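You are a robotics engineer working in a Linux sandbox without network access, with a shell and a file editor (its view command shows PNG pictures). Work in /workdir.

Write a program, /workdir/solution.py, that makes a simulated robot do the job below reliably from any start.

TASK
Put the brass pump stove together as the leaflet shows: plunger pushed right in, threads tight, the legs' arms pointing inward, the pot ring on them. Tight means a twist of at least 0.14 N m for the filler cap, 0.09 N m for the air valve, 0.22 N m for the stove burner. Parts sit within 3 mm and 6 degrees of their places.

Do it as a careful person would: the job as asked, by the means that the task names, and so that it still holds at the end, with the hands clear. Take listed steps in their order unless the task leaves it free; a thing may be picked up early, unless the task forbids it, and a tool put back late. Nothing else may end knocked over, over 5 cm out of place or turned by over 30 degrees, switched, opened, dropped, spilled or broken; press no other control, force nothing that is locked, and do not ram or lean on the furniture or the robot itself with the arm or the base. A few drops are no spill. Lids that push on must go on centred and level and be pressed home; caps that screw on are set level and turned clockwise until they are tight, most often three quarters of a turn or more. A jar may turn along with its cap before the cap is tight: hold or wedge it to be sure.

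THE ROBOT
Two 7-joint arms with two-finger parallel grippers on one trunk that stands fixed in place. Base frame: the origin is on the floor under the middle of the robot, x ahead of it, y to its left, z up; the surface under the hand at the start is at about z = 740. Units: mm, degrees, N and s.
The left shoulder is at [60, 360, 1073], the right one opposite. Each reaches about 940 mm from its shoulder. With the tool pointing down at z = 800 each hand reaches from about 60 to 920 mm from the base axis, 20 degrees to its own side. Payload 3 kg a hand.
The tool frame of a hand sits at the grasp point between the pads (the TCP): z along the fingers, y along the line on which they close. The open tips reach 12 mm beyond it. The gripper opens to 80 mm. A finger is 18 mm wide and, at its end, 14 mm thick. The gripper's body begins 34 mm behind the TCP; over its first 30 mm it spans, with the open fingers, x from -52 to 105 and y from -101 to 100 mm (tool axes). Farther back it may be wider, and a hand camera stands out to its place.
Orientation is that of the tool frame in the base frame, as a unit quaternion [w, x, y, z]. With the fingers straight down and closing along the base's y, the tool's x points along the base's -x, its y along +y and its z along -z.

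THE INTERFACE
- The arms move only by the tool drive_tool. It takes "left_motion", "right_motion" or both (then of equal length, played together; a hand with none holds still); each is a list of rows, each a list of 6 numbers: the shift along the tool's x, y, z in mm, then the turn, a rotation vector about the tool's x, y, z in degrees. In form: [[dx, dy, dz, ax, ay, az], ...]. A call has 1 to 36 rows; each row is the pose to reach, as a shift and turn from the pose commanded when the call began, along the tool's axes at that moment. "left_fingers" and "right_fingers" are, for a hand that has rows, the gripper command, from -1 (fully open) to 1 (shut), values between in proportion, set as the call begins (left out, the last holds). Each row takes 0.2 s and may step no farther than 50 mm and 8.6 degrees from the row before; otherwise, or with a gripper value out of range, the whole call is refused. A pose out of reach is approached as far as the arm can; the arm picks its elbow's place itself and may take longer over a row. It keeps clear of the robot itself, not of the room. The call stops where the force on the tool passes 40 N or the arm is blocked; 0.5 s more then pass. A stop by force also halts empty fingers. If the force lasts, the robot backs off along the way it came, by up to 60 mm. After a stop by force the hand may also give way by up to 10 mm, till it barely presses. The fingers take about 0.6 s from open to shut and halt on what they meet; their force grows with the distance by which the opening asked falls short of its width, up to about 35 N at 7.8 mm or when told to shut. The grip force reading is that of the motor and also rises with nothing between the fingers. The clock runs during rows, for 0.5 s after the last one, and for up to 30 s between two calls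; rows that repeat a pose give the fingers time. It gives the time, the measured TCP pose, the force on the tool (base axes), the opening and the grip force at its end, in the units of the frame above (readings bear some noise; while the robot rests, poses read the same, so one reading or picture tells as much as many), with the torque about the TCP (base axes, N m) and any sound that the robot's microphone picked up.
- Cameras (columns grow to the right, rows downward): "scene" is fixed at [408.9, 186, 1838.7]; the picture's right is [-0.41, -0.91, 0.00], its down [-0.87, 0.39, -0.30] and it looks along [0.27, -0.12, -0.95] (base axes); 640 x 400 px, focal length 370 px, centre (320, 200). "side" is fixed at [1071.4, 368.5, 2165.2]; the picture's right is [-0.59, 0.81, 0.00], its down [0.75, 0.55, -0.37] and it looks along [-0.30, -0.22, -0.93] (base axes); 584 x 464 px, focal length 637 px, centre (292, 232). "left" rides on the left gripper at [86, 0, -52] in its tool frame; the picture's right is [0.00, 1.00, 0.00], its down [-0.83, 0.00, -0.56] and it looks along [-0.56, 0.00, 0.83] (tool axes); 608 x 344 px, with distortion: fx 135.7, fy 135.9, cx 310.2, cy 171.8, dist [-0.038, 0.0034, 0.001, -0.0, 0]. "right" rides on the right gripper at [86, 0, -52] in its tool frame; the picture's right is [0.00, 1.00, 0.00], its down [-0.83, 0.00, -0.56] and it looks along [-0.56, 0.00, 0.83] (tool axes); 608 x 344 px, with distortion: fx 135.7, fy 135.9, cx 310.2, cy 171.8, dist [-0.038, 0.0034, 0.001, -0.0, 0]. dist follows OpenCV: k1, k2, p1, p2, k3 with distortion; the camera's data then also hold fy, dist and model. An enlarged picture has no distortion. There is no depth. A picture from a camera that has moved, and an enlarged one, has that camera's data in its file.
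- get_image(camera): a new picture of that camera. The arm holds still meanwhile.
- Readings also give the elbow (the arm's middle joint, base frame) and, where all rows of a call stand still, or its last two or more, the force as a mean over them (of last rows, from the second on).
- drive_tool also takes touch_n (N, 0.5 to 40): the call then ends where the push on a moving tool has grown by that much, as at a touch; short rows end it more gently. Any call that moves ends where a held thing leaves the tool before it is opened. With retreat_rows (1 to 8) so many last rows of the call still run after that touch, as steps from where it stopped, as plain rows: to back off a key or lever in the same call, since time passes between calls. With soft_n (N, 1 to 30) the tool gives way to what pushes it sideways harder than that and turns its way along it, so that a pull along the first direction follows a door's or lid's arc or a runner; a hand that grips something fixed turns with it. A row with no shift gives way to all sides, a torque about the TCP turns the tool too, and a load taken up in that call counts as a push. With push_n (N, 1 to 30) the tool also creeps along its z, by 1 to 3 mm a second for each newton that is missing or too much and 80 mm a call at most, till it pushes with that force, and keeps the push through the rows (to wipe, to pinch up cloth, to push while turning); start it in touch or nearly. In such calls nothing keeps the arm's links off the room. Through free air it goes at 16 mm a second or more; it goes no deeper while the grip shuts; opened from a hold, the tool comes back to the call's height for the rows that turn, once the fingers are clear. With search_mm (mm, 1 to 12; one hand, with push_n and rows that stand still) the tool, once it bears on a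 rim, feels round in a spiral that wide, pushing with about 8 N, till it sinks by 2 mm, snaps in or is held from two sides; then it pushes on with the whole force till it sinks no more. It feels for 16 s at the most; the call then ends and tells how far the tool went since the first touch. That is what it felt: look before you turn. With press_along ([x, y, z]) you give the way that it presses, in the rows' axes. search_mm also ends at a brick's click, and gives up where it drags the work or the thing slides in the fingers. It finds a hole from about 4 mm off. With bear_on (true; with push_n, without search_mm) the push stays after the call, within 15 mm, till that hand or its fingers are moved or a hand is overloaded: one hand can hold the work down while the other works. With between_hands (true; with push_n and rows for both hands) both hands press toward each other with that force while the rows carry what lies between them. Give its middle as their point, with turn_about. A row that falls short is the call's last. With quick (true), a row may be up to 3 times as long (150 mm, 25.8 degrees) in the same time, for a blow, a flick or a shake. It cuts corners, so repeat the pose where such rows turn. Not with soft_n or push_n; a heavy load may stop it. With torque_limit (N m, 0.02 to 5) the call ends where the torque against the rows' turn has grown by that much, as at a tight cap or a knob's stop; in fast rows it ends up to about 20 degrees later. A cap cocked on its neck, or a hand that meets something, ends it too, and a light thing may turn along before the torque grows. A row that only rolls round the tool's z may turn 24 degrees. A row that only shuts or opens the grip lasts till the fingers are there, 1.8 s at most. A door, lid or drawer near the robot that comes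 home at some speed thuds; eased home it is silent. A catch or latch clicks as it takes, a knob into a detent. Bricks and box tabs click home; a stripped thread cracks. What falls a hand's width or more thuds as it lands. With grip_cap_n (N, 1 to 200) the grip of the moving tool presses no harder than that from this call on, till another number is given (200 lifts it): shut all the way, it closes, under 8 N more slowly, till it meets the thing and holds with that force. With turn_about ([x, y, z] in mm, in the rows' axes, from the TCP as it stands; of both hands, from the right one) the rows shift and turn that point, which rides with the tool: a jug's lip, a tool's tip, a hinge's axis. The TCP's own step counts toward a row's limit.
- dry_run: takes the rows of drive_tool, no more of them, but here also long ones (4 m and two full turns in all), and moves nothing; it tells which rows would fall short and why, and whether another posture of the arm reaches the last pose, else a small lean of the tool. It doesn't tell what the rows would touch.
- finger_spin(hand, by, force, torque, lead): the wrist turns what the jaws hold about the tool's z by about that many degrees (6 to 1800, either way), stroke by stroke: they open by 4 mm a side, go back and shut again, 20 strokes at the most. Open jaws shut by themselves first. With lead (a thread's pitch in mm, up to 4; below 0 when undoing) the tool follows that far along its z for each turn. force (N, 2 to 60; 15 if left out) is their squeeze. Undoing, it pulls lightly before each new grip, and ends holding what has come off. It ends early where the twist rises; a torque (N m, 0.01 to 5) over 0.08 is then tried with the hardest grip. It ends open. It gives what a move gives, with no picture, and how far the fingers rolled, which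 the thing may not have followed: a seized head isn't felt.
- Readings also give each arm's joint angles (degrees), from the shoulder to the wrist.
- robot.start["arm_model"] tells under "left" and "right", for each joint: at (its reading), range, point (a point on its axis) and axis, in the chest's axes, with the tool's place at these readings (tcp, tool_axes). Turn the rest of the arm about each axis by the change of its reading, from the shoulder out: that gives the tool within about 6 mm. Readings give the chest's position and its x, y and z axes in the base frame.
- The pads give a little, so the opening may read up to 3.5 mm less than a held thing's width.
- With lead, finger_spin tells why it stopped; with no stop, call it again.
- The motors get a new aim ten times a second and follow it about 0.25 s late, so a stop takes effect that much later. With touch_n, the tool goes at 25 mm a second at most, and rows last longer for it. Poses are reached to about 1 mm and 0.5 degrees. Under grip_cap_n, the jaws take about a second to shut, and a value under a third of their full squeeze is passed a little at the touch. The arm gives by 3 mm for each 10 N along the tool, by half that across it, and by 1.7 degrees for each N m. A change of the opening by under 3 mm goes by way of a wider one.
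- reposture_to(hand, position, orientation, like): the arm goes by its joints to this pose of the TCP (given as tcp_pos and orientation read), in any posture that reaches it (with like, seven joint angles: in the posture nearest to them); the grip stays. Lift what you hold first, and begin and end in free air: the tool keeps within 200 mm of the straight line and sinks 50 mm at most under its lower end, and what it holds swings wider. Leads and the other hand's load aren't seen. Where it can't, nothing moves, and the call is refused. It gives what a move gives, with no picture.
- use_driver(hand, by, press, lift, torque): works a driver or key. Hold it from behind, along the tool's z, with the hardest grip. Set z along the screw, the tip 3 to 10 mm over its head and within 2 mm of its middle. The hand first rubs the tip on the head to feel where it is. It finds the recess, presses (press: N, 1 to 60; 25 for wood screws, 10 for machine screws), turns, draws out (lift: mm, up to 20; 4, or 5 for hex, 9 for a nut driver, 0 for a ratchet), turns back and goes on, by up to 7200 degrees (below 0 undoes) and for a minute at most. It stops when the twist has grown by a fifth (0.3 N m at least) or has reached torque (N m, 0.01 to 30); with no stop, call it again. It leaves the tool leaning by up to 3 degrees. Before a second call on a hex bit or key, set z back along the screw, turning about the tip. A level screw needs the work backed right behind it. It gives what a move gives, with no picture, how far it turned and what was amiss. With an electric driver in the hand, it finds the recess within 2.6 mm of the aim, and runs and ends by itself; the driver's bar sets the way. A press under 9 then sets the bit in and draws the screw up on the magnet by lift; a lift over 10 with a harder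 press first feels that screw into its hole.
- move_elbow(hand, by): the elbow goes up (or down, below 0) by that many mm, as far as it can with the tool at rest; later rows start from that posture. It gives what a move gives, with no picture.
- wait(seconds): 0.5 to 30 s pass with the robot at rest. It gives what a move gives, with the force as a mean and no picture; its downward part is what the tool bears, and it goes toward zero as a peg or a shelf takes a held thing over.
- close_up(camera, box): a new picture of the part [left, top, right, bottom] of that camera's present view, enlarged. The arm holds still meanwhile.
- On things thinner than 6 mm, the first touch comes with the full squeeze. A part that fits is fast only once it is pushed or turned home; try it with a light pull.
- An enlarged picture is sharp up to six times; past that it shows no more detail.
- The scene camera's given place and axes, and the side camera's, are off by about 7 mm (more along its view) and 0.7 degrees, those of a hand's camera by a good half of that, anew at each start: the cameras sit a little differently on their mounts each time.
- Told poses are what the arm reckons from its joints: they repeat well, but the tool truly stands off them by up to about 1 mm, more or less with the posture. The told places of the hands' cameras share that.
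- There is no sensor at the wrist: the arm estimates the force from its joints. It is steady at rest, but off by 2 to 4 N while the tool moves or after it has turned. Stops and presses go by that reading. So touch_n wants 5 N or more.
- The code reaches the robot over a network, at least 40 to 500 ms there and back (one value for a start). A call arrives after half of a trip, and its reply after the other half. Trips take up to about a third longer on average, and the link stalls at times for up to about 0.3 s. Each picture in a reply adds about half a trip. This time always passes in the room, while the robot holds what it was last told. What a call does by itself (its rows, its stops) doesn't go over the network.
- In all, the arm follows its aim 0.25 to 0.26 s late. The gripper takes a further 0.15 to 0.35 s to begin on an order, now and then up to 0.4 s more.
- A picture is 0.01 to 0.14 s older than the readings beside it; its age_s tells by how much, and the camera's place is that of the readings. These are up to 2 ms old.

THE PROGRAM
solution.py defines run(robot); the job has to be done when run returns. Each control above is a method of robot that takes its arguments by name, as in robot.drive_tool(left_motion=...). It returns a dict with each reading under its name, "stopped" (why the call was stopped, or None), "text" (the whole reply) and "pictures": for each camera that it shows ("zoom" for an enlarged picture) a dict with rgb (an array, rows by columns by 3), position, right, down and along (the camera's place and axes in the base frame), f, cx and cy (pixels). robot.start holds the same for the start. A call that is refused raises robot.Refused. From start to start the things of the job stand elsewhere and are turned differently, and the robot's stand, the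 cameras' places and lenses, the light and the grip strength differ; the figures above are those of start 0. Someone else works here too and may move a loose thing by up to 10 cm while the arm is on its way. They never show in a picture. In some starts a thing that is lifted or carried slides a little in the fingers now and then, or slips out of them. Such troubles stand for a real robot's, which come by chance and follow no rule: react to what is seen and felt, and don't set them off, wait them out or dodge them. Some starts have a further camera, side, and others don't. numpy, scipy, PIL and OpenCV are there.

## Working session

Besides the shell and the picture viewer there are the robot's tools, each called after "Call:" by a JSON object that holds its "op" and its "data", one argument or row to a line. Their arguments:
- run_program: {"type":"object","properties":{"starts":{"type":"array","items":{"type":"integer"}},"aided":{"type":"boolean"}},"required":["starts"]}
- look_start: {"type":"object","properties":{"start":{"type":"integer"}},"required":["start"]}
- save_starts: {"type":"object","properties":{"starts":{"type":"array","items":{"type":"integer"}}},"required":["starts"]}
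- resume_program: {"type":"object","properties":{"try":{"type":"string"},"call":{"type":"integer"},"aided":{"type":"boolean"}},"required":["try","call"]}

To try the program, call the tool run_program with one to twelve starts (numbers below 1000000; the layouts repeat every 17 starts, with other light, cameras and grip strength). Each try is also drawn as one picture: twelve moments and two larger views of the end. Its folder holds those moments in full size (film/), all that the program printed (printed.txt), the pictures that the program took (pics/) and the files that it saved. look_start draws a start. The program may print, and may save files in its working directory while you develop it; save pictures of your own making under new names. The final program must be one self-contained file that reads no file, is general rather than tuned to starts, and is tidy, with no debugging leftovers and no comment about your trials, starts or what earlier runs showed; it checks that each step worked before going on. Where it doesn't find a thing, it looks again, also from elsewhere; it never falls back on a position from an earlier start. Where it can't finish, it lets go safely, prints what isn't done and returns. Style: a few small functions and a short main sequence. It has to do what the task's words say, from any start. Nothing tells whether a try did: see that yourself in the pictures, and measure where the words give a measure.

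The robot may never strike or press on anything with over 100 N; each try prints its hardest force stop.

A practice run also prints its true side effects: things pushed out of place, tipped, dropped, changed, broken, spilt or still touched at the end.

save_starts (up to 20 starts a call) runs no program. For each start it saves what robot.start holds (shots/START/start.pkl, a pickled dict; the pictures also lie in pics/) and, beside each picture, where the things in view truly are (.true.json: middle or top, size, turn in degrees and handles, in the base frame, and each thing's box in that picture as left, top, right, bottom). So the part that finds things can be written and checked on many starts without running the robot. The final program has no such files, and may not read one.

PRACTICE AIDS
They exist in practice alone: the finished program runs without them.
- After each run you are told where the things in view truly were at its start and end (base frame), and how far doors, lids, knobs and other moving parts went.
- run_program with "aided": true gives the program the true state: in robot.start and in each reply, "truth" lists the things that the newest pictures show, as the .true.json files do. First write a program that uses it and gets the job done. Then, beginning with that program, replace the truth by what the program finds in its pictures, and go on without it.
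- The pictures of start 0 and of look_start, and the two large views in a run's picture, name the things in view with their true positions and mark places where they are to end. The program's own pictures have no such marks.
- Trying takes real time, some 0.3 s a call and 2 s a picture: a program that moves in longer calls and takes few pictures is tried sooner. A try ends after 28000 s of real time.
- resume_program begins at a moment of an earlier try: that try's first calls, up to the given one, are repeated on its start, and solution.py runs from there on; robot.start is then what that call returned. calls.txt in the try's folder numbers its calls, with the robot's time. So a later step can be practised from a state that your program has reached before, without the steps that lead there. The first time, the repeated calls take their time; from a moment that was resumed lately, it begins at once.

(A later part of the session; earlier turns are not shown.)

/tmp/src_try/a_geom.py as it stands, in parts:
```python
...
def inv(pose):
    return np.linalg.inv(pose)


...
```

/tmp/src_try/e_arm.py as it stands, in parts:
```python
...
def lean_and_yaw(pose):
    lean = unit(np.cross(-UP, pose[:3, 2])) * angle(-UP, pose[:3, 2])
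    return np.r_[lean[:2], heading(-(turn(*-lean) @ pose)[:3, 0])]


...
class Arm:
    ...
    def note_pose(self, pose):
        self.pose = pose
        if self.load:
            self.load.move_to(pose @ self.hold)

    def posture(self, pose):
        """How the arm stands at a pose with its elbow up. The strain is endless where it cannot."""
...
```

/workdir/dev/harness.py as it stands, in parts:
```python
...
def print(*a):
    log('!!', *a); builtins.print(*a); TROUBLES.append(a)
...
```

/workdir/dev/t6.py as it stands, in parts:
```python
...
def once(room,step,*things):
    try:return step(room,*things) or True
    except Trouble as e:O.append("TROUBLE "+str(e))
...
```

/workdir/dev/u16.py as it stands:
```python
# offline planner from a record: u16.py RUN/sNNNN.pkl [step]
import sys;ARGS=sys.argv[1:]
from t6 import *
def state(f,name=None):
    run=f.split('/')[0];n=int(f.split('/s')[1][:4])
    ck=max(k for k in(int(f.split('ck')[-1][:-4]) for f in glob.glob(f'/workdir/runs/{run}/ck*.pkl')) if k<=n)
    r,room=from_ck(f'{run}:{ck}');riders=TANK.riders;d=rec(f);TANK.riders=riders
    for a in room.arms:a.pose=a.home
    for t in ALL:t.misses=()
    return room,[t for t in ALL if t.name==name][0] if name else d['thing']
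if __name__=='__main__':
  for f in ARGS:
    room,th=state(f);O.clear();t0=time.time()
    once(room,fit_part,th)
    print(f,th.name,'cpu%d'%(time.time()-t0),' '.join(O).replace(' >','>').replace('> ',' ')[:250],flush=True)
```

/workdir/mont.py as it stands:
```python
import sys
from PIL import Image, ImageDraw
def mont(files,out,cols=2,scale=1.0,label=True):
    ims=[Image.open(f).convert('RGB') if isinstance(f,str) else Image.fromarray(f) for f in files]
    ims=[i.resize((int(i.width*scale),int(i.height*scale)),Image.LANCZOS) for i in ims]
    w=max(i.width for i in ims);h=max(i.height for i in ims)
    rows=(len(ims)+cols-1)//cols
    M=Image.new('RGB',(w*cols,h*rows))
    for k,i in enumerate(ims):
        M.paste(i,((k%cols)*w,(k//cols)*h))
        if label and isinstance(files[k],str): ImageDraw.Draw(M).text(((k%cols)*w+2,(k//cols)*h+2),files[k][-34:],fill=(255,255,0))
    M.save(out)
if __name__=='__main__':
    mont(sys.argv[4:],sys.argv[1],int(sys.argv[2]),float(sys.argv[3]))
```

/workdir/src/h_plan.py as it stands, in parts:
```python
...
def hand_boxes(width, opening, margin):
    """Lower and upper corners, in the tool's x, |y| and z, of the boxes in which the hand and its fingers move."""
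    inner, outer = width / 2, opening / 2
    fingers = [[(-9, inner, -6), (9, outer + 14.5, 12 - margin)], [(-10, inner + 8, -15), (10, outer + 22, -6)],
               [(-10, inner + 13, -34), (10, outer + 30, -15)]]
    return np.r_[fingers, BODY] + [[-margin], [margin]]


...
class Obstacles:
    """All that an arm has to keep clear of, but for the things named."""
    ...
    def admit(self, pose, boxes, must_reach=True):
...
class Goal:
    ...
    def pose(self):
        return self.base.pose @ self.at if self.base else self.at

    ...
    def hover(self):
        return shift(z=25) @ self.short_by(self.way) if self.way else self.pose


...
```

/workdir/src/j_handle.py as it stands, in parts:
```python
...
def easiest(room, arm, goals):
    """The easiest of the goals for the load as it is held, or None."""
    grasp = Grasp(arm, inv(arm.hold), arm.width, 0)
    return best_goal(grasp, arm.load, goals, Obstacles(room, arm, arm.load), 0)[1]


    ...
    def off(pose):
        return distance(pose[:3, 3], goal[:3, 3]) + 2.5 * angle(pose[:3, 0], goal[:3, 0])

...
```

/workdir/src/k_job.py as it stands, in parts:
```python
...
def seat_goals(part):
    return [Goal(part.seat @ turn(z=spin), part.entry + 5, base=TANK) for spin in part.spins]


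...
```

Call:
{"op": "run_program", "data": {
  "starts": [85,87,88,89,92,93,94,96,97,98,99]
}}

```text
start 85: the program ran to its end; ended at 1088 s after 585 calls; force stops 0; side effects: none; picture: runs/043_start85/film.png
truly, at the start (base frame, mm): brass stove tank middle [867.0, 8.0, 798.0], turned -66.0 degrees; pump plunger middle [651.0, -305.0, 773.0], turned -180.0 degrees; spirit dish middle [665.0, -94.0, 746.0], turned -141.0 degrees; flame ring middle [730.0, -300.0, 761.0], turned -90.0 degrees; flame spreader middle [740.0, -218.0, 760.0], turned 99.0 degrees; stove leg middle [824.0, -280.0, 838.0], turned 0.0 degrees; stove leg middle [824.0, -340.0, 838.0], turned 0.0 degrees; stove leg middle [824.0, -400.0, 838.0], turned 0.0 degrees; pot ring middle [810.0, 305.0, 768.0], turned -101.0 degrees; filler cap middle [689.0, 467.0, 756.0], turned -123.0 degrees; air valve middle [710.0, 51.0, 754.0], turned 109.0 degrees; stove burner middle [598.0, 10.0, 774.0], turned 166.0 degrees; grate board middle [766.0, 313.0, 752.0], turned -101.0 degrees; burner board middle [745.0, -300.0, 761.0], turned -90.0 degrees
truly, at the end (base frame, mm): brass stove tank middle [659.0, -28.0, 798.0], turned -97.0 degrees; pump plunger middle [650.0, -106.0, 775.0], turned 173.0 degrees; spirit dish middle [660.0, -23.0, 846.0], turned -103.0 degrees; flame ring middle [660.0, -23.0, 898.0], turned -66.0 degrees; flame spreader middle [660.0, -23.0, 911.0], turned 122.0 degrees; stove leg middle [712.0, -62.0, 850.0], turned -37.0 degrees; stove leg middle [668.0, 42.0, 850.0], turned 83.0 degrees; stove leg middle [599.0, -48.0, 850.0], turned -157.0 degrees; pot ring middle [661.0, -23.0, 935.0], turned -37.0 degrees; filler cap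 middle [615.0, 11.0, 830.0], turned 118.0 degrees; air valve middle [615.0, 11.0, 847.0], turned 53.0 degrees; stove burner middle [660.0, -23.0, 877.0], turned 120.0 degrees; burner board middle [745.0, -300.0, 761.0], turned -90.0 degrees; grate board middle [766.0, 313.0, 752.0], turned -101.0 degrees

start 87: the program ran to its end; ended at 1409 s after 710 calls; force stops 0; side effects: none; picture: runs/043_start87/film.png
truly, at the start (base frame, mm): brass stove tank middle [776.0, 10.0, 798.0], turned 86.0 degrees; pump plunger middle [663.0, -333.0, 773.0], turned -170.0 degrees; spirit dish middle [603.0, 270.0, 746.0], turned 17.0 degrees; flame ring middle [741.0, -314.0, 761.0], turned -80.0 degrees; flame spreader middle [900.0, -246.0, 748.0], turned 51.0 degrees; stove leg middle [830.0, -279.0, 838.0], turned 10.0 degrees; stove leg middle [840.0, -338.0, 838.0], turned 10.0 degrees; stove leg middle [850.0, -397.0, 838.0], turned 10.0 degrees; pot ring middle [810.0, 280.0, 768.0], turned -90.0 degrees; filler cap middle [676.0, 445.0, 751.0], turned -17.0 degrees; air valve middle [921.0, 236.0, 754.0], turned -84.0 degrees; stove burner middle [627.0, 12.0, 774.0], turned 105.0 degrees; grate board middle [765.0, 280.0, 752.0], turned -90.0 degrees; burner board middle [755.0, -312.0, 761.0], turned -80.0 degrees
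truly, at the end (base frame, mm): brass stove tank middle [703.0, -27.0, 798.0], turned -83.0 degrees; pump plunger middle [712.0, -105.0, 775.0], turned -173.0 degrees; spirit dish middle [702.0, -22.0, 846.0], turned -159.0 degrees; flame ring middle [702.0, -22.0, 898.0], turned -58.0 degrees; flame spreader middle [702.0, -22.0, 911.0], turned -77.0 degrees; stove leg middle [762.0, -47.0, 850.0], turned -23.0 degrees; stove leg middle [693.0, 44.0, 850.0], turned 97.0 degrees; stove leg middle [649.0, -60.0, 850.0], turned -143.0 degrees; pot ring middle [701.0, -21.0, 935.0], turned -83.0 degrees; filler cap middle [650.0, 0.0, 830.0], turned -97.0 degrees; air valve middle [650.0, 0.0, 847.0], turned -7.0 degrees; stove burner middle [702.0, -22.0, 877.0], turned 74.0 degrees; burner board middle [757.0, -314.0, 761.0], turned -81.0 degrees; grate board middle [765.0, 280.0, 752.0], turned -90.0 degrees
Trouble: the filler cap has slipped out of the fingers.
Trouble: the spirit dish has slipped out of the fingers.
Trouble: the pot ring has slipped out of the fingers.

start 88: the program ran to its end; ended at 914 s after 511 calls; force stops 0; side effects: none; picture: runs/043_start88/film.png
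truly, at the start (base frame, mm): brass stove tank middle [811.0, 85.0, 798.0], turned 16.0 degrees; pump plunger middle [651.0, -206.0, 773.0], turned -180.0 degrees; spirit dish middle [589.0, 448.0, 746.0], turned 162.0 degrees; flame ring middle [739.0, -217.0, 761.0], turned -1.0 degrees; flame spreader middle [687.0, -360.0, 748.0], turned 146.0 degrees; stove leg middle [824.0, -180.0, 838.0], turned 0.0 degrees; stove leg middle [824.0, -240.0, 838.0], turned 0.0 degrees; stove leg middle [824.0, -300.0, 838.0], turned 0.0 degrees; pot ring middle [823.0, 357.0, 768.0], turned -87.0 degrees; filler cap middle [889.0, 226.0, 757.0], turned -2.0 degrees; air valve middle [568.0, 380.0, 754.0], turned 116.0 degrees; stove burner middle [794.0, -373.0, 774.0], turned 145.0 degrees; burner board middle [745.0, -200.0, 761.0], turned -90.0 degrees; grate board middle [778.0, 354.0, 752.0], turned -87.0 degrees
truly, at the end (base frame, mm): brass stove tank middle [669.0, 79.0, 798.0], turned -85.0 degrees; pump plunger middle [676.0, 1.0, 775.0], turned -176.0 degrees; spirit dish middle [669.0, 84.0, 846.0], turned 122.0 degrees; flame ring middle [668.0, 84.0, 898.0], turned 34.0 degrees; flame spreader middle [668.0, 84.0, 911.0], turned 121.0 degrees; stove leg middle [728.0, 57.0, 850.0], turned -25.0 degrees; stove leg middle [663.0, 149.0, 850.0], turned 95.0 degrees; stove leg middle [615.0, 47.0, 850.0], turned -145.0 degrees; pot ring middle [669.0, 83.0, 935.0], turned -25.0 degrees; filler cap middle [617.0, 108.0, 830.0], turned -70.0 degrees; air valve middle [617.0, 108.0, 847.0], turned 156.0 degrees; stove burner middle [668.0, 84.0, 877.0], turned 110.0 degrees; grate board middle [778.0, 354.0, 752.0], turned -87.0 degrees; burner board middle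 [745.0, -200.0, 761.0], turned -90.0 degrees

start 89: the program ran to its end; ended at 1045 s after 515 calls; force stops 0; side effects: none; picture: runs/043_start89/film.png
truly, at the start (base frame, mm): brass stove tank middle [701.0, 39.0, 798.0], turned 138.0 degrees; pump plunger middle [651.0, -256.0, 773.0], turned -180.0 degrees; spirit dish middle [645.0, 437.0, 758.0], turned 170.0 degrees; flame ring middle [730.0, -250.0, 761.0], turned -90.0 degrees; flame spreader middle [600.0, -160.0, 755.0], turned -70.0 degrees; stove leg middle [824.0, -230.0, 838.0], turned 0.0 degrees; stove leg middle [824.0, -290.0, 838.0], turned 0.0 degrees; stove leg middle [824.0, -350.0, 838.0], turned 0.0 degrees; pot ring middle [799.0, 352.0, 768.0], turned -92.0 degrees; filler cap middle [803.0, 233.0, 763.0], turned 133.0 degrees; air valve middle [921.0, 293.0, 754.0], turned 151.0 degrees; stove burner middle [877.0, -149.0, 786.0], turned -157.0 degrees; burner board middle [745.0, -250.0, 761.0], turned -90.0 degrees; grate board middle [754.0, 354.0, 752.0], turned -92.0 degrees
truly, at the end (base frame, mm): brass stove tank middle [694.0, 36.0, 798.0], turned -90.0 degrees; pump plunger middle [694.0, -42.0, 775.0], turned 179.0 degrees; spirit dish middle [694.0, 42.0, 846.0], turned 125.0 degrees; flame ring middle [695.0, 41.0, 898.0], turned -60.0 degrees; flame spreader middle [694.0, 41.0, 911.0], turned -72.0 degrees; stove leg middle [750.0, 9.0, 850.0], turned -30.0 degrees; stove leg middle [696.0, 106.0, 850.0], turned 90.0 degrees; stove leg middle [636.0, 9.0, 850.0], turned -150.0 degrees; pot ring middle [694.0, 42.0, 935.0], turned -30.0 degrees; filler cap middle [646.0, 69.0, 830.0], turned 163.0 degrees; air valve middle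 [646.0, 69.0, 847.0], turned -30.0 degrees; stove burner middle [694.0, 41.0, 877.0], turned 178.0 degrees; grate board middle [754.0, 354.0, 752.0], turned -92.0 degrees; burner board middle [745.0, -250.0, 761.0], turned -90.0 degrees

start 92: the program ran to its end; ended at 1039 s after 500 calls; force stops 0; side effects: none; picture: runs/043_start92/film.png
truly, at the start (base frame, mm): brass stove tank middle [865.0, 10.0, 798.0], turned -90.0 degrees; pump plunger middle [649.0, -307.0, 773.0], turned -178.0 degrees; spirit dish middle [633.0, 99.0, 746.0], turned 39.0 degrees; flame ring middle [728.0, -299.0, 761.0], turned -88.0 degrees; flame spreader middle [660.0, -77.0, 748.0], turned 142.0 degrees; stove leg middle [822.0, -276.0, 838.0], turned 2.0 degrees; stove leg middle [823.0, -336.0, 838.0], turned 2.0 degrees; stove leg middle [825.0, -396.0, 838.0], turned 2.0 degrees; pot ring middle [799.0, 288.0, 768.0], turned -90.0 degrees; filler cap middle [760.0, 155.0, 757.0], turned 71.0 degrees; air valve middle [572.0, 221.0, 754.0], turned 66.0 degrees; stove burner middle [733.0, -97.0, 774.0], turned -152.0 degrees; grate board middle [754.0, 288.0, 752.0], turned -90.0 degrees; burner board middle [743.0, -298.0, 761.0], turned -88.0 degrees
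truly, at the end (base frame, mm): brass stove tank middle [673.0, -40.0, 798.0], turned -100.0 degrees; pump plunger middle [660.0, -116.0, 775.0], turned 170.0 degrees; spirit dish middle [674.0, -35.0, 846.0], turned 74.0 degrees; flame ring middle [674.0, -35.0, 898.0], turned -54.0 degrees; flame spreader middle [675.0, -34.0, 911.0], turned 162.0 degrees; stove leg middle [724.0, -75.0, 850.0], turned -40.0 degrees; stove leg middle [686.0, 30.0, 850.0], turned 80.0 degrees; stove leg middle [613.0, -57.0, 850.0], turned -160.0 degrees; pot ring middle [674.0, -34.0, 935.0], turned -40.0 degrees; filler cap middle [631.0, 2.0, 830.0], turned 140.0 degrees; air valve middle [631.0, 2.0, 847.0], turned 155.0 degrees; stove burner middle [674.0, -34.0, 877.0], turned -180.0 degrees; burner board middle [743.0, -298.0, 761.0], turned -88.0 degrees; grate board middle [754.0, 288.0, 752.0], turned -90.0 degrees

start 93: the program ran to its end; ended at 1094 s after 510 calls; force stops 0; side effects: none; picture: runs/043_start93/film.png
truly, at the start (base frame, mm): brass stove tank middle [884.0, 28.0, 798.0], turned -100.0 degrees; pump plunger middle [651.0, -256.0, 773.0], turned -180.0 degrees; spirit dish middle [714.0, 517.0, 746.0], turned -44.0 degrees; flame ring middle [733.0, -203.0, 761.0], turned -105.0 degrees; flame spreader middle [585.0, -91.0, 748.0], turned -121.0 degrees; stove leg middle [824.0, -230.0, 838.0], turned 0.0 degrees; stove leg middle [824.0, -290.0, 838.0], turned 0.0 degrees; stove leg middle [824.0, -350.0, 838.0], turned 0.0 degrees; pot ring middle [792.0, 362.0, 768.0], turned -96.0 degrees; filler cap middle [653.0, 244.0, 757.0], turned -73.0 degrees; air valve middle [651.0, 452.0, 766.0], turned 50.0 degrees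; stove burner middle [728.0, 6.0, 774.0], turned -120.0 degrees; grate board middle [748.0, 367.0, 752.0], turned -96.0 degrees; burner board middle [745.0, -250.0, 761.0], turned -90.0 degrees
truly, at the end (base frame, mm): brass stove tank middle [666.0, 27.0, 798.0], turned -91.0 degrees; pump plunger middle [665.0, -52.0, 775.0], turned 179.0 degrees; spirit dish middle [666.0, 32.0, 846.0], turned -150.0 degrees; flame ring middle [666.0, 33.0, 898.0], turned -76.0 degrees; flame spreader middle [666.0, 33.0, 911.0], turned 178.0 degrees; stove leg middle [722.0, -1.0, 850.0], turned -31.0 degrees; stove leg middle [667.0, 98.0, 850.0], turned 89.0 degrees; stove leg middle [609.0, 1.0, 850.0], turned -151.0 degrees; pot ring middle [667.0, 32.0, 935.0], turned -31.0 degrees; filler cap middle [618.0, 61.0, 830.0], turned 13.0 degrees; air valve middle [618.0, 61.0, 847.0], turned -1.0 degrees; stove burner middle [666.0, 32.0, 877.0], turned -155.0 degrees; grate board middle [748.0, 367.0, 752.0], turned -96.0 degrees; burner board middle [745.0, -250.0, 761.0], turned -90.0 degrees

start 94: the program ran to its end; ended at 867 s after 399 calls; force stops 3, the hardest at 40 N; side effects: ps pump is still touched; picture: runs/043_start94/film.png
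truly, at the start (base frame, mm): brass stove tank middle [850.0, -20.0, 798.0], turned 31.0 degrees; pump plunger middle [651.0, -306.0, 773.0], turned -180.0 degrees; spirit dish middle [630.0, -37.0, 746.0], turned -118.0 degrees; flame ring middle [747.0, -222.0, 761.0], turned 115.0 degrees; flame spreader middle [731.0, -470.0, 748.0], turned -36.0 degrees; stove leg middle [824.0, -280.0, 838.0], turned 0.0 degrees; stove leg middle [824.0, -340.0, 838.0], turned 0.0 degrees; stove leg middle [824.0, -400.0, 838.0], turned 0.0 degrees; pot ring middle [773.0, 267.0, 768.0], turned -93.0 degrees; filler cap middle [664.0, 440.0, 751.0], turned -123.0 degrees; air valve middle [703.0, 138.0, 754.0], turned -144.0 degrees; stove burner middle [680.0, -483.0, 760.0], turned 172.0 degrees; grate board middle [728.0, 270.0, 752.0], turned -93.0 degrees; burner board middle [745.0, -300.0, 761.0], turned -90.0 degrees
truly, at the end (base frame, mm): brass stove tank middle [666.0, -98.0, 798.0], turned -87.0 degrees; pump plunger middle [704.0, -371.0, 798.0], turned 169.0 degrees; spirit dish middle [768.0, 443.0, 746.0], turned -73.0 degrees; flame ring middle [748.0, -222.0, 761.0], turned 115.0 degrees; flame spreader middle [731.0, -470.0, 748.0], turned -36.0 degrees; stove leg middle [825.0, -280.0, 838.0], turned 0.0 degrees; stove leg middle [825.0, -340.0, 838.0], turned 0.0 degrees; stove leg middle [825.0, -400.0, 838.0], turned 0.0 degrees; pot ring middle [773.0, 267.0, 768.0], turned -93.0 degrees; filler cap middle [616.0, -67.0, 830.0], turned 136.0 degrees; air valve middle [616.0, -67.0, 847.0], turned -42.0 degrees; stove burner middle [680.0, -483.0, 760.0], turned 172.0 degrees; burner board middle [746.0, -300.0, 761.0], turned -90.0 degrees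; grate board middle [728.0, 270.0, 752.0], turned -93.0 degrees
Trouble: the pump plunger is not where it was thought to be.
Trouble: the tank is not where it was thought to be.
Trouble: the right arm was stopped on its way.
Trouble: there is no free way for the right arm.
Trouble: the right arm was stopped on its way.
Trouble: the right arm was stopped on its way.
Trouble: there is no free way for the right arm.

start 96: the program ran to its end; ended at 589 s after 321 calls; force stops 0; side effects: none; picture: runs/043_start96/film.png
truly, at the start (base frame, mm): brass stove tank middle [705.0, -2.0, 798.0], turned -3.0 degrees; pump plunger middle [651.0, -256.0, 773.0], turned -180.0 degrees; spirit dish middle [585.0, 286.0, 746.0], turned -112.0 degrees; flame ring middle [801.0, -150.0, 761.0], turned 100.0 degrees; flame spreader middle [928.0, -228.0, 748.0], turned -72.0 degrees; stove leg middle [824.0, -230.0, 838.0], turned 0.0 degrees; stove leg middle [824.0, -290.0, 838.0], turned 0.0 degrees; stove leg middle [824.0, -350.0, 838.0], turned 0.0 degrees; pot ring middle [865.0, 207.0, 756.0], turned -86.0 degrees; filler cap middle [591.0, 434.0, 751.0], turned -84.0 degrees; air valve middle [873.0, 65.0, 754.0], turned 14.0 degrees; stove burner middle [775.0, -402.0, 774.0], turned -162.0 degrees; burner board middle [745.0, -250.0, 761.0], turned -90.0 degrees; grate board middle [777.0, 331.0, 752.0], turned -88.0 degrees
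truly, at the end (base frame, mm): brass stove tank middle [654.0, -27.0, 798.0], turned -63.0 degrees; pump plunger middle [651.0, -256.0, 773.0], turned -180.0 degrees; spirit dish middle [585.0, 286.0, 746.0], turned -112.0 degrees; flame ring middle [801.0, -150.0, 761.0], turned 100.0 degrees; flame spreader middle [928.0, -228.0, 748.0], turned -72.0 degrees; stove leg middle [824.0, -230.0, 838.0], turned 0.0 degrees; stove leg middle [824.0, -290.0, 838.0], turned 0.0 degrees; stove leg middle [824.0, -350.0, 838.0], turned 0.0 degrees; pot ring middle [865.0, 207.0, 756.0], turned -86.0 degrees; filler cap middle [596.0, -18.0, 830.0], turned -102.0 degrees; air valve middle [888.0, 120.0, 746.0], turned 67.0 degrees; stove burner middle [775.0, -402.0, 774.0], turned -162.0 degrees; burner board middle [745.0, -250.0, 761.0], turned -90.0 degrees; grate board middle [777.0, 331.0, 752.0], turned -88.0 degrees; stove leaflet middle [1130.0, 9.0, 873.0], turned -102.0 degrees
Trouble: the air valve has slipped out of the fingers.
Trouble: no hand can get at the air valve.
Trouble: no hand can get at the air valve.
Trouble: no hand can get at the air valve.
Trouble: no hand can get at the air valve.
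Trouble: no hand can get at the air valve.
Trouble: no hand can get at the air valve.

start 97: the program ran to its end; ended at 1324 s after 673 calls; force stops 0; side effects: none; picture: runs/043_start97/film.png
truly, at the start (base frame, mm): brass stove tank middle [790.0, -69.0, 798.0], turned 179.0 degrees; pump plunger middle [651.0, -306.0, 773.0], turned -180.0 degrees; spirit dish middle [638.0, -40.0, 746.0], turned 133.0 degrees; flame ring middle [721.0, -214.0, 761.0], turned -161.0 degrees; flame spreader middle [713.0, -451.0, 748.0], turned 118.0 degrees; stove leg middle [824.0, -280.0, 838.0], turned 0.0 degrees; stove leg middle [824.0, -340.0, 838.0], turned 0.0 degrees; stove leg middle [824.0, -400.0, 838.0], turned 0.0 degrees; pot ring middle [830.0, 156.0, 758.0], turned 165.0 degrees; filler cap middle [692.0, 447.0, 751.0], turned -60.0 degrees; air valve middle [704.0, 212.0, 766.0], turned -22.0 degrees; stove burner middle [635.0, -88.0, 774.0], turned -108.0 degrees; grate board middle [761.0, 281.0, 752.0], turned -89.0 degrees; burner board middle [745.0, -300.0, 761.0], turned -90.0 degrees
truly, at the end (base frame, mm): brass stove tank middle [672.0, -6.0, 798.0], turned -81.0 degrees; pump plunger middle [684.0, -83.0, 775.0], turned -173.0 degrees; spirit dish middle [672.0, 0.0, 846.0], turned 113.0 degrees; flame ring middle [672.0, 0.0, 898.0], turned -153.0 degrees; flame spreader middle [671.0, 0.0, 911.0], turned 68.0 degrees; stove leg middle [732.0, -24.0, 850.0], turned -21.0 degrees; stove leg middle [661.0, 65.0, 850.0], turned 99.0 degrees; stove leg middle [621.0, -43.0, 850.0], turned -141.0 degrees; pot ring middle [671.0, 1.0, 935.0], turned 99.0 degrees; filler cap middle [619.0, 20.0, 830.0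], turned -171.0 degrees; air valve middle [619.0, 20.0, 847.0], turned -51.0 degrees; stove burner middle [671.0, 0.0, 877.0], turned 52.0 degrees; burner board middle [745.0, -300.0, 761.0], turned -90.0 degrees; grate board middle [761.0, 281.0, 752.0], turned -89.0 degrees
Trouble: the burner is not where it was thought to be.

start 98: the program ran to its end; ended at 1200 s after 624 calls; force stops 0; side effects: none; picture: runs/043_start98/film.png
truly, at the start (base frame, mm): brass stove tank middle [806.0, 6.0, 798.0], turned -147.0 degrees; pump plunger middle [651.0, -306.0, 773.0], turned -180.0 degrees; spirit dish middle [702.0, 460.0, 746.0], turned 62.0 degrees; flame ring middle [730.0, -300.0, 761.0], turned -90.0 degrees; flame spreader middle [771.0, -453.0, 748.0], turned -163.0 degrees; stove leg middle [824.0, -280.0, 838.0], turned 0.0 degrees; stove leg middle [824.0, -340.0, 838.0], turned 0.0 degrees; stove leg middle [824.0, -400.0, 838.0], turned 0.0 degrees; pot ring middle [810.0, 280.0, 768.0], turned -90.0 degrees; filler cap middle [590.0, 301.0, 751.0], turned -175.0 degrees; air valve middle [574.0, 232.0, 754.0], turned -136.0 degrees; stove burner middle [689.0, -42.0, 760.0], turned 141.0 degrees; burner board middle [745.0, -300.0, 761.0], turned -90.0 degrees; grate board middle [765.0, 280.0, 752.0], turned -90.0 degrees
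truly, at the end (base frame, mm): brass stove tank middle [685.0, -48.0, 798.0], turned -116.0 degrees; pump plunger middle [651.0, -118.0, 775.0], turned 154.0 degrees; spirit dish middle [688.0, -42.0, 846.0], turned -25.0 degrees; flame ring middle [687.0, -43.0, 898.0], turned -70.0 degrees; flame spreader middle [687.0, -43.0, 911.0], turned -174.0 degrees; stove leg middle [725.0, -97.0, 850.0], turned -55.0 degrees; stove leg middle [716.0, 16.0, 850.0], turned 65.0 degrees; stove leg middle [622.0, -47.0, 850.0], turned -175.0 degrees; pot ring middle [688.0, -44.0, 935.0], turned -55.0 degrees; filler cap middle [655.0, 3.0, 830.0], turned 146.0 degrees; air valve middle [655.0, 3.0, 847.0], turned 155.0 degrees; stove burner middle [687.0, -43.0, 877.0], turned 131.0 degrees; burner board middle [745.0, -300.0, 761.0], turned -90.0 degrees; grate board middle [765.0, 280.0, 752.0], turned -90.0 degrees
Trouble: no hand can get a good hold of the flame spreader.

start 99: the program ran to its end; ended at 731 s after 404 calls; force stops 0; side effects: none; picture: runs/043_start99/film.png
truly, at the start (base frame, mm): brass stove tank middle [766.0, 48.0, 798.0], turned 138.0 degrees; pump plunger middle [653.0, -274.0, 773.0], turned -178.0 degrees; spirit dish middle [780.0, 456.0, 758.0], turned -92.0 degrees; flame ring middle [773.0, -152.0, 761.0], turned -73.0 degrees; flame spreader middle [563.0, -313.0, 748.0], turned -77.0 degrees; stove leg middle [826.0, -244.0, 838.0], turned 1.0 degrees; stove leg middle [827.0, -304.0, 838.0], turned 1.0 degrees; stove leg middle [829.0, -364.0, 838.0], turned 1.0 degrees; pot ring middle [815.0, 334.0, 768.0], turned -94.0 degrees; filler cap middle [621.0, 328.0, 757.0], turned 159.0 degrees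; air valve middle [590.0, 441.0, 754.0], turned -77.0 degrees; stove burner middle [938.0, -219.0, 774.0], turned -134.0 degrees; burner board middle [747.0, -266.0, 761.0], turned -89.0 degrees; grate board middle [771.0, 337.0, 752.0], turned -94.0 degrees
truly, at the end (base frame, mm): brass stove tank middle [663.0, -16.0, 798.0], turned -90.0 degrees; pump plunger middle [662.0, -94.0, 775.0], turned 179.0 degrees; spirit dish middle [663.0, -12.0, 846.0], turned -77.0 degrees; flame ring middle [720.0, -436.0, 749.0], turned 108.0 degrees; flame spreader middle [563.0, -313.0, 748.0], turned -77.0 degrees; stove leg middle [826.0, -244.0, 838.0], turned 1.0 degrees; stove leg middle [827.0, -304.0, 838.0], turned 1.0 degrees; stove leg middle [829.0, -364.0, 838.0], turned 1.0 degrees; pot ring middle [815.0, 334.0, 768.0], turned -94.0 degrees; filler cap middle [615.0, 18.0, 830.0], turned 82.0 degrees; air valve middle [615.0, 18.0, 847.0], turned -31.0 degrees; stove burner middle [938.0, -219.0, 774.0], turned -134.0 degrees; burner board middle [747.0, -266.0, 761.0], turned -89.0 degrees; grate board middle [771.0, 337.0, 752.0], turned -94.0 degrees
Trouble: no hand can get at the burner.
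Trouble: no hand can get at the burner.
Trouble: no hand can get at the burner.
Trouble: no hand can get at the burner.
Trouble: no hand can get at the burner.
Trouble: no hand can get at the burner.
Trouble: no hand can get at the burner.
```

```bash
cd /workdir; python dev/lg.py '043_*' | grep END | tr '\n' ' '; echo; python dev/lg.py 043_start94 340 420 -a | cut -c1-190 | head -30; python dev/lg.py 043_start96 190 275 -a | cut -c1-170 | tail -12;  python dev/lg.py 043_start99 | cut -c1-200 | grep -A3 " BURNER"; python dev/lg.py 043_start98 | grep -A2 " SPREADER" | cut -c1-300
```

```text
#585 1088s END CPU161 REAL1451 #710 1408s END CPU229 REAL1790 #511 914s END CPU132 REAL1308 #515 1044s END CPU193 REAL1566 #500 1039s END CPU210 REAL1494 #510 1093s END CPU125 REAL1350 #400 866s END CPU178 REAL1245 #322 588s END CPU137 REAL845 #673 1324s END CPU259 REAL1946 #624 1199s END CPU140 REAL1529 #405 730s END CPU174 REAL1050 
== 043_start94
  #340 check_seat plunger sh 0.10/0.26 d [0 0 0] [0 0 0]
  #340 !! Trouble: the plunger is not where it was thought to be.
  #347 inspect tank True sh 0.65/0.64/0.64 [665. -4.2 798.] tilt0 yaw-78 d1
  #351 inspect plunger True sh 0.72/0.72/0.70 [681.5 -86.1 777.] tilt92 yaw12 d12
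  #351 take plunger right [2. 0.5 101.8] at [0 3.6 82.5] open30 cost21.0
  #354 sight plunger sh 0.54/0.54 d [-0.1 0.2 0] [0 0 0.2]
  #356 width 20.4
  #359 sight tank sh 0.05/0.05 d [0 0 0] [0 0 0]
  #359 !! Trouble: the tank is not where it was thought to be.
  #364 inspect tank False sh 0.05/0.04/0.04 [665. -4.2 798.] tilt0 yaw-78 d0
  #383 inspect tank True sh 0.63/0.61/0.61 [666.2 -92.2 798.] tilt0 yaw-87 d1
  #385 stop stopped in row 15 (right hand): the force on the tool passed its limit at 4
  #385 !! Trouble: the right arm was stopped on its way.
  #385 put_away plunger
  #385 !! Trouble: there is no free way for the right arm.
  #390 inspect tank True sh 0.63/0.62/0.62 [666.2 -92.1 798.] tilt0 yaw-87 d0
  #392 stop stopped in row 15 (right hand): the force on the tool passed its limit at 4
  #392 !! Trouble: the right arm was stopped on its way.
  #397 inspect tank True sh 0.64/0.62/0.62 [666.4 -92. 798.] tilt0 yaw-87 d0
  #399 stop stopped in row 15 (right hand): the force on the tool passed its limit at 4
  #399 !! Trouble: the right arm was stopped on its way.
  #399 put_away plunger
  #399 !! Trouble: there is no free way for the right arm.
#400 866s END CPU178 REAL1245
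  #227 !! Trouble: the valve has slipped out of the fingers.
  #234 inspect tank True sh 0.65/0.61/0.61 [651.8 -22. 798.] tilt0 yaw-63 d0
  #240 inspect valve False sh 0.67/0.42/0.25 [782. 31.8 751.7] tilt24 yaw58 d0
  #261 inspect valve True sh 0.62/0.52/0.51 [888. 119.4 747.4] tilt84 yaw66 d1
  #261 nudge valve [888. 119.4 747.4]
  #261 nudged False
  #261 !! Trouble: no hand can get at the valve.
  #268 inspect tank True sh 0.64/0.61/0.61 [651.6 -22.4 798.] tilt0 yaw-63 d0
  #273 inspect valve True sh 0.63/0.49/0.48 [888.2 119.8 746.9] tilt84 yaw67 d1
  #273 nudge valve [888.2 119.8 746.9]
  #273 nudged False
  #273 !! Trouble: no hand can get at the valve.
#343 597s BURNER; nudge burner [937.7 -219.3 773.9]; nudged False
  #343 !! Trouble: no hand can get at the burner.; nudge burner [937.7 -219.3 773.9]; nudged False
  #354 !! Trouble: no hand can get at the burner.; nudge burner [937.3 -219.3 773.9]; nudged False
  #364 !! Trouble: no hand can get at the burner.; nudge burner [937.4 -219.4 773.9]; nudged False
#425 776s SPREADER; take spreader R^6; low0.2; take spreader R^0; low0.3; take spreader R^0; low-0.0; take spreader R^0; low0.4; take spreader R^0
  #500 !! Trouble: no hand can get a good hold of the spreader.; low0.1; take spreader R^0; low-0.2; take spreader R^0; low-0.1; seat[0.2 0.9 0.8]
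#550 1034s LEG 1; take leg 1 R^8; low0.7; seat[0.9 0.8 0.8]
```

```bash
cd /workdir; python dev/lg.py 043_start94 318 340 -a | cut -c1-190 | tail -14; python dev/lg.py 043_start96 190 227 -a | cut -c1-170 | tail -5; python dev/lg.py 043_start99 | cut -c1-200 | head -3 | tail -2; python dev/lg.py 043_start98 -a | grep "inspect spreader" | cut -c1-100; cd runs/043_start94; python ../../mont.py ../../v/a.png 2 .8 $(ls v03[23]*.jpg | tail -2) v0340.jpg v0354.jpg
```

```text
  #320 seat [0.1 0.1 0.3]
#320 661s PLUNGER
  #320 take plunger right [0 0 90.5] at [0 8.1 82.5] open38 cost19.8
  #324 sight plunger sh 0.62/0.62 d [-0.3 -0.5 0] [0 0 -0.1]
  #326 width 20.4
  #329 sight tank sh 0.59/0.59 d [-0.6 -0.9 0] [0 0 -0.1]
  #331 sight_load plunger sh 0.61/0.61 d [-0.4 0 0.3] [0.1 0 0.3]
  #333 touch12
  #334 touch6
  #334 lower short 65.8 [0 -0.2 100.7] F [-1.0, -0.2, -0.4]
  #335 search ['the right tool went since the first touch: [1.7, 11.1, 1.9]']
  #339 sight tank sh 0.22/0.55 d [-0.2 11.3 0] [0 0 0.7]
  #340 check_seat plunger sh 0.10/0.26 d [0 0 0] [0 0 0]
  #340 !! Trouble: the plunger is not where it was thought to be.
  #223 sight valve sh 0.65/0.65 d [-0.8 -0.1 0] [0 0 -0.4]
  #225 width 3.2
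  #227 stop stopped in row 19 (left hand): the held thing left the tool; the commanded
  #227 SOUND heard: thud
  #227 !! Trouble: the valve has slipped out of the fingers.
#89 130s PLACE_TANK TANK; take tank L^0; take tank R^0; take tank L^0; take ring R^0; low-0.0
#149 286s CAP; take cap L^8; low3.6; seat[2.5 0.5 0.2]; T32; T29; T14; T41; seat[-0.6 0.3 0.2]
  #80 inspect spreader True sh 0.88/0.81/0.80 [771.7 -452.7 748.5] tilt0 yaw0 d1
  #443 inspect spreader True sh 0.88/0.81/0.81 [720.1 -469.8 748.5] tilt0 yaw-0 d1
  #460 inspect spreader True sh 0.87/0.78/0.77 [719.2 -467.1 748.5] tilt0 yaw1 d2
  #477 inspect spreader True sh 0.88/0.78/0.78 [719. -467.2 748.5] tilt0 yaw0 d2
  #494 inspect spreader True sh 0.86/0.78/0.78 [719.5 -467.6 748.5] tilt0 yaw0 d2
  #517 inspect spreader True sh 0.82/0.79/0.79 [702.8 -452.4 748.5] tilt0 yaw45 d1
  #534 inspect spreader True sh 0.82/0.78/0.78 [704.8 -453. 748.5] tilt0 yaw-0 d1
```

View /workdir/v/a.png

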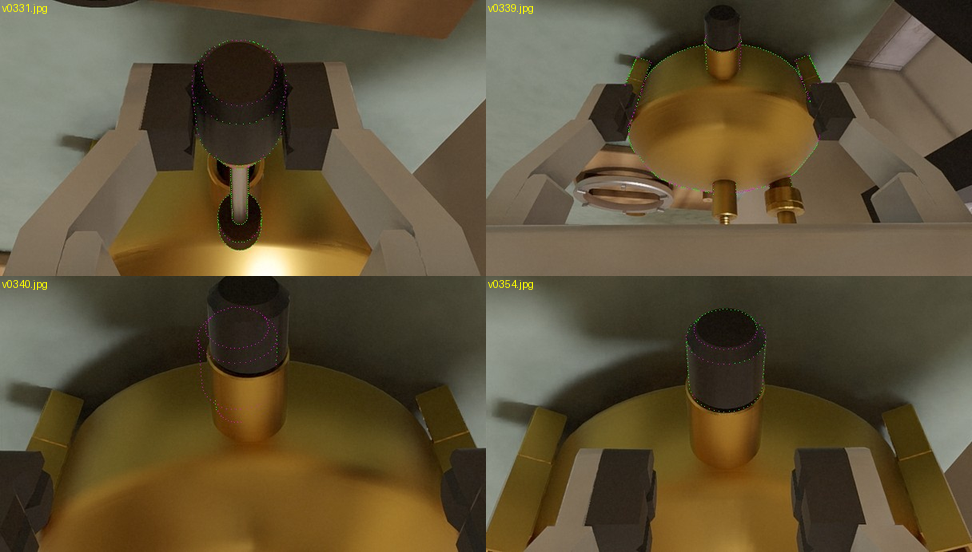

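```bash
cd /workdir; grep -E "^3(5[6-9]|6[01]|8[4-7]) " runs/043_start94/trace.txt | sed -E 's/ +/ /g; s/\[ /[/g' | awk -F'] ' '{print $1 "] " $4 "]"}' | cut -d' ' -f1,6-; python dev/lg.py '04[023]_*' -a | grep -B1 -A1 -E "search" | grep -A2 -E "short 6[0-9]" | grep -E "search|short" | sed -E 's/the right tool went since the first touch//; s/ +/ /g' | cut -c1-60 | paste - - | head -14; python dev/lg.py '043_*' -a | grep -E "inspect plunger|check_seat plunger" | wc -l; cd dev; cat > u22.py <<'EOF'
from u16 import *
room,th=state('043_start94/s0383.pkl','pump plunger');a=room.arms[1]
a.load,a.hold,a.width=th,inv(a.home)@th.pose,20.4
g=easiest(room,a,seat_goals(th));a.note_pose(g.hover()@inv(a.hold));print(a.pose[:3,3])
R=off.route
def r2(room,arm,goal,step):
    print('goal',goal[:3,3],lean_and_yaw(goal),arm.posture(goal).strain,Obstacles(room,arm,th).admit(goal,hand_boxes(20,20,0)),room.walls);return R(room,arm,goal,step)
off.route=r2
print(once(room,put_away,a),O)
EOF
OMP_NUM_THREADS=1 python u22.py
```

```text
356 [689 -122 779]
357 [689 -124 825]
358 [671 -34 932]
360 [568 -349 1118]
361 [569 -349 1117]
384 [569 -348 1117]
385 [696 -369 831]
386 [570 -350 1119]
387 [570 -350 1119]
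 #290 lower short 65.5 [-0.4 -0.2 69.5] F [0.2, 0.0, -0.3]	 #291 search [': [0.5, 7.4, 1.1]']
 #334 lower short 65.8 [0 -0.2 100.7] F [-1.0, -0.2, -0.4]	 #335 search [': [1.7, 11.1, 1.9]']
11Traceback (most recent call last):
  File "/workdir/dev/u22.py", line 4, in <module>
    g=easiest(room,a,seat_goals(th));a.note_pose(g.hover()@inv(a.hold));print(a.pose[:3,3])
                                                 ^^^^^^^
AttributeError: 'NoneType' object has no attribute 'hover'
```

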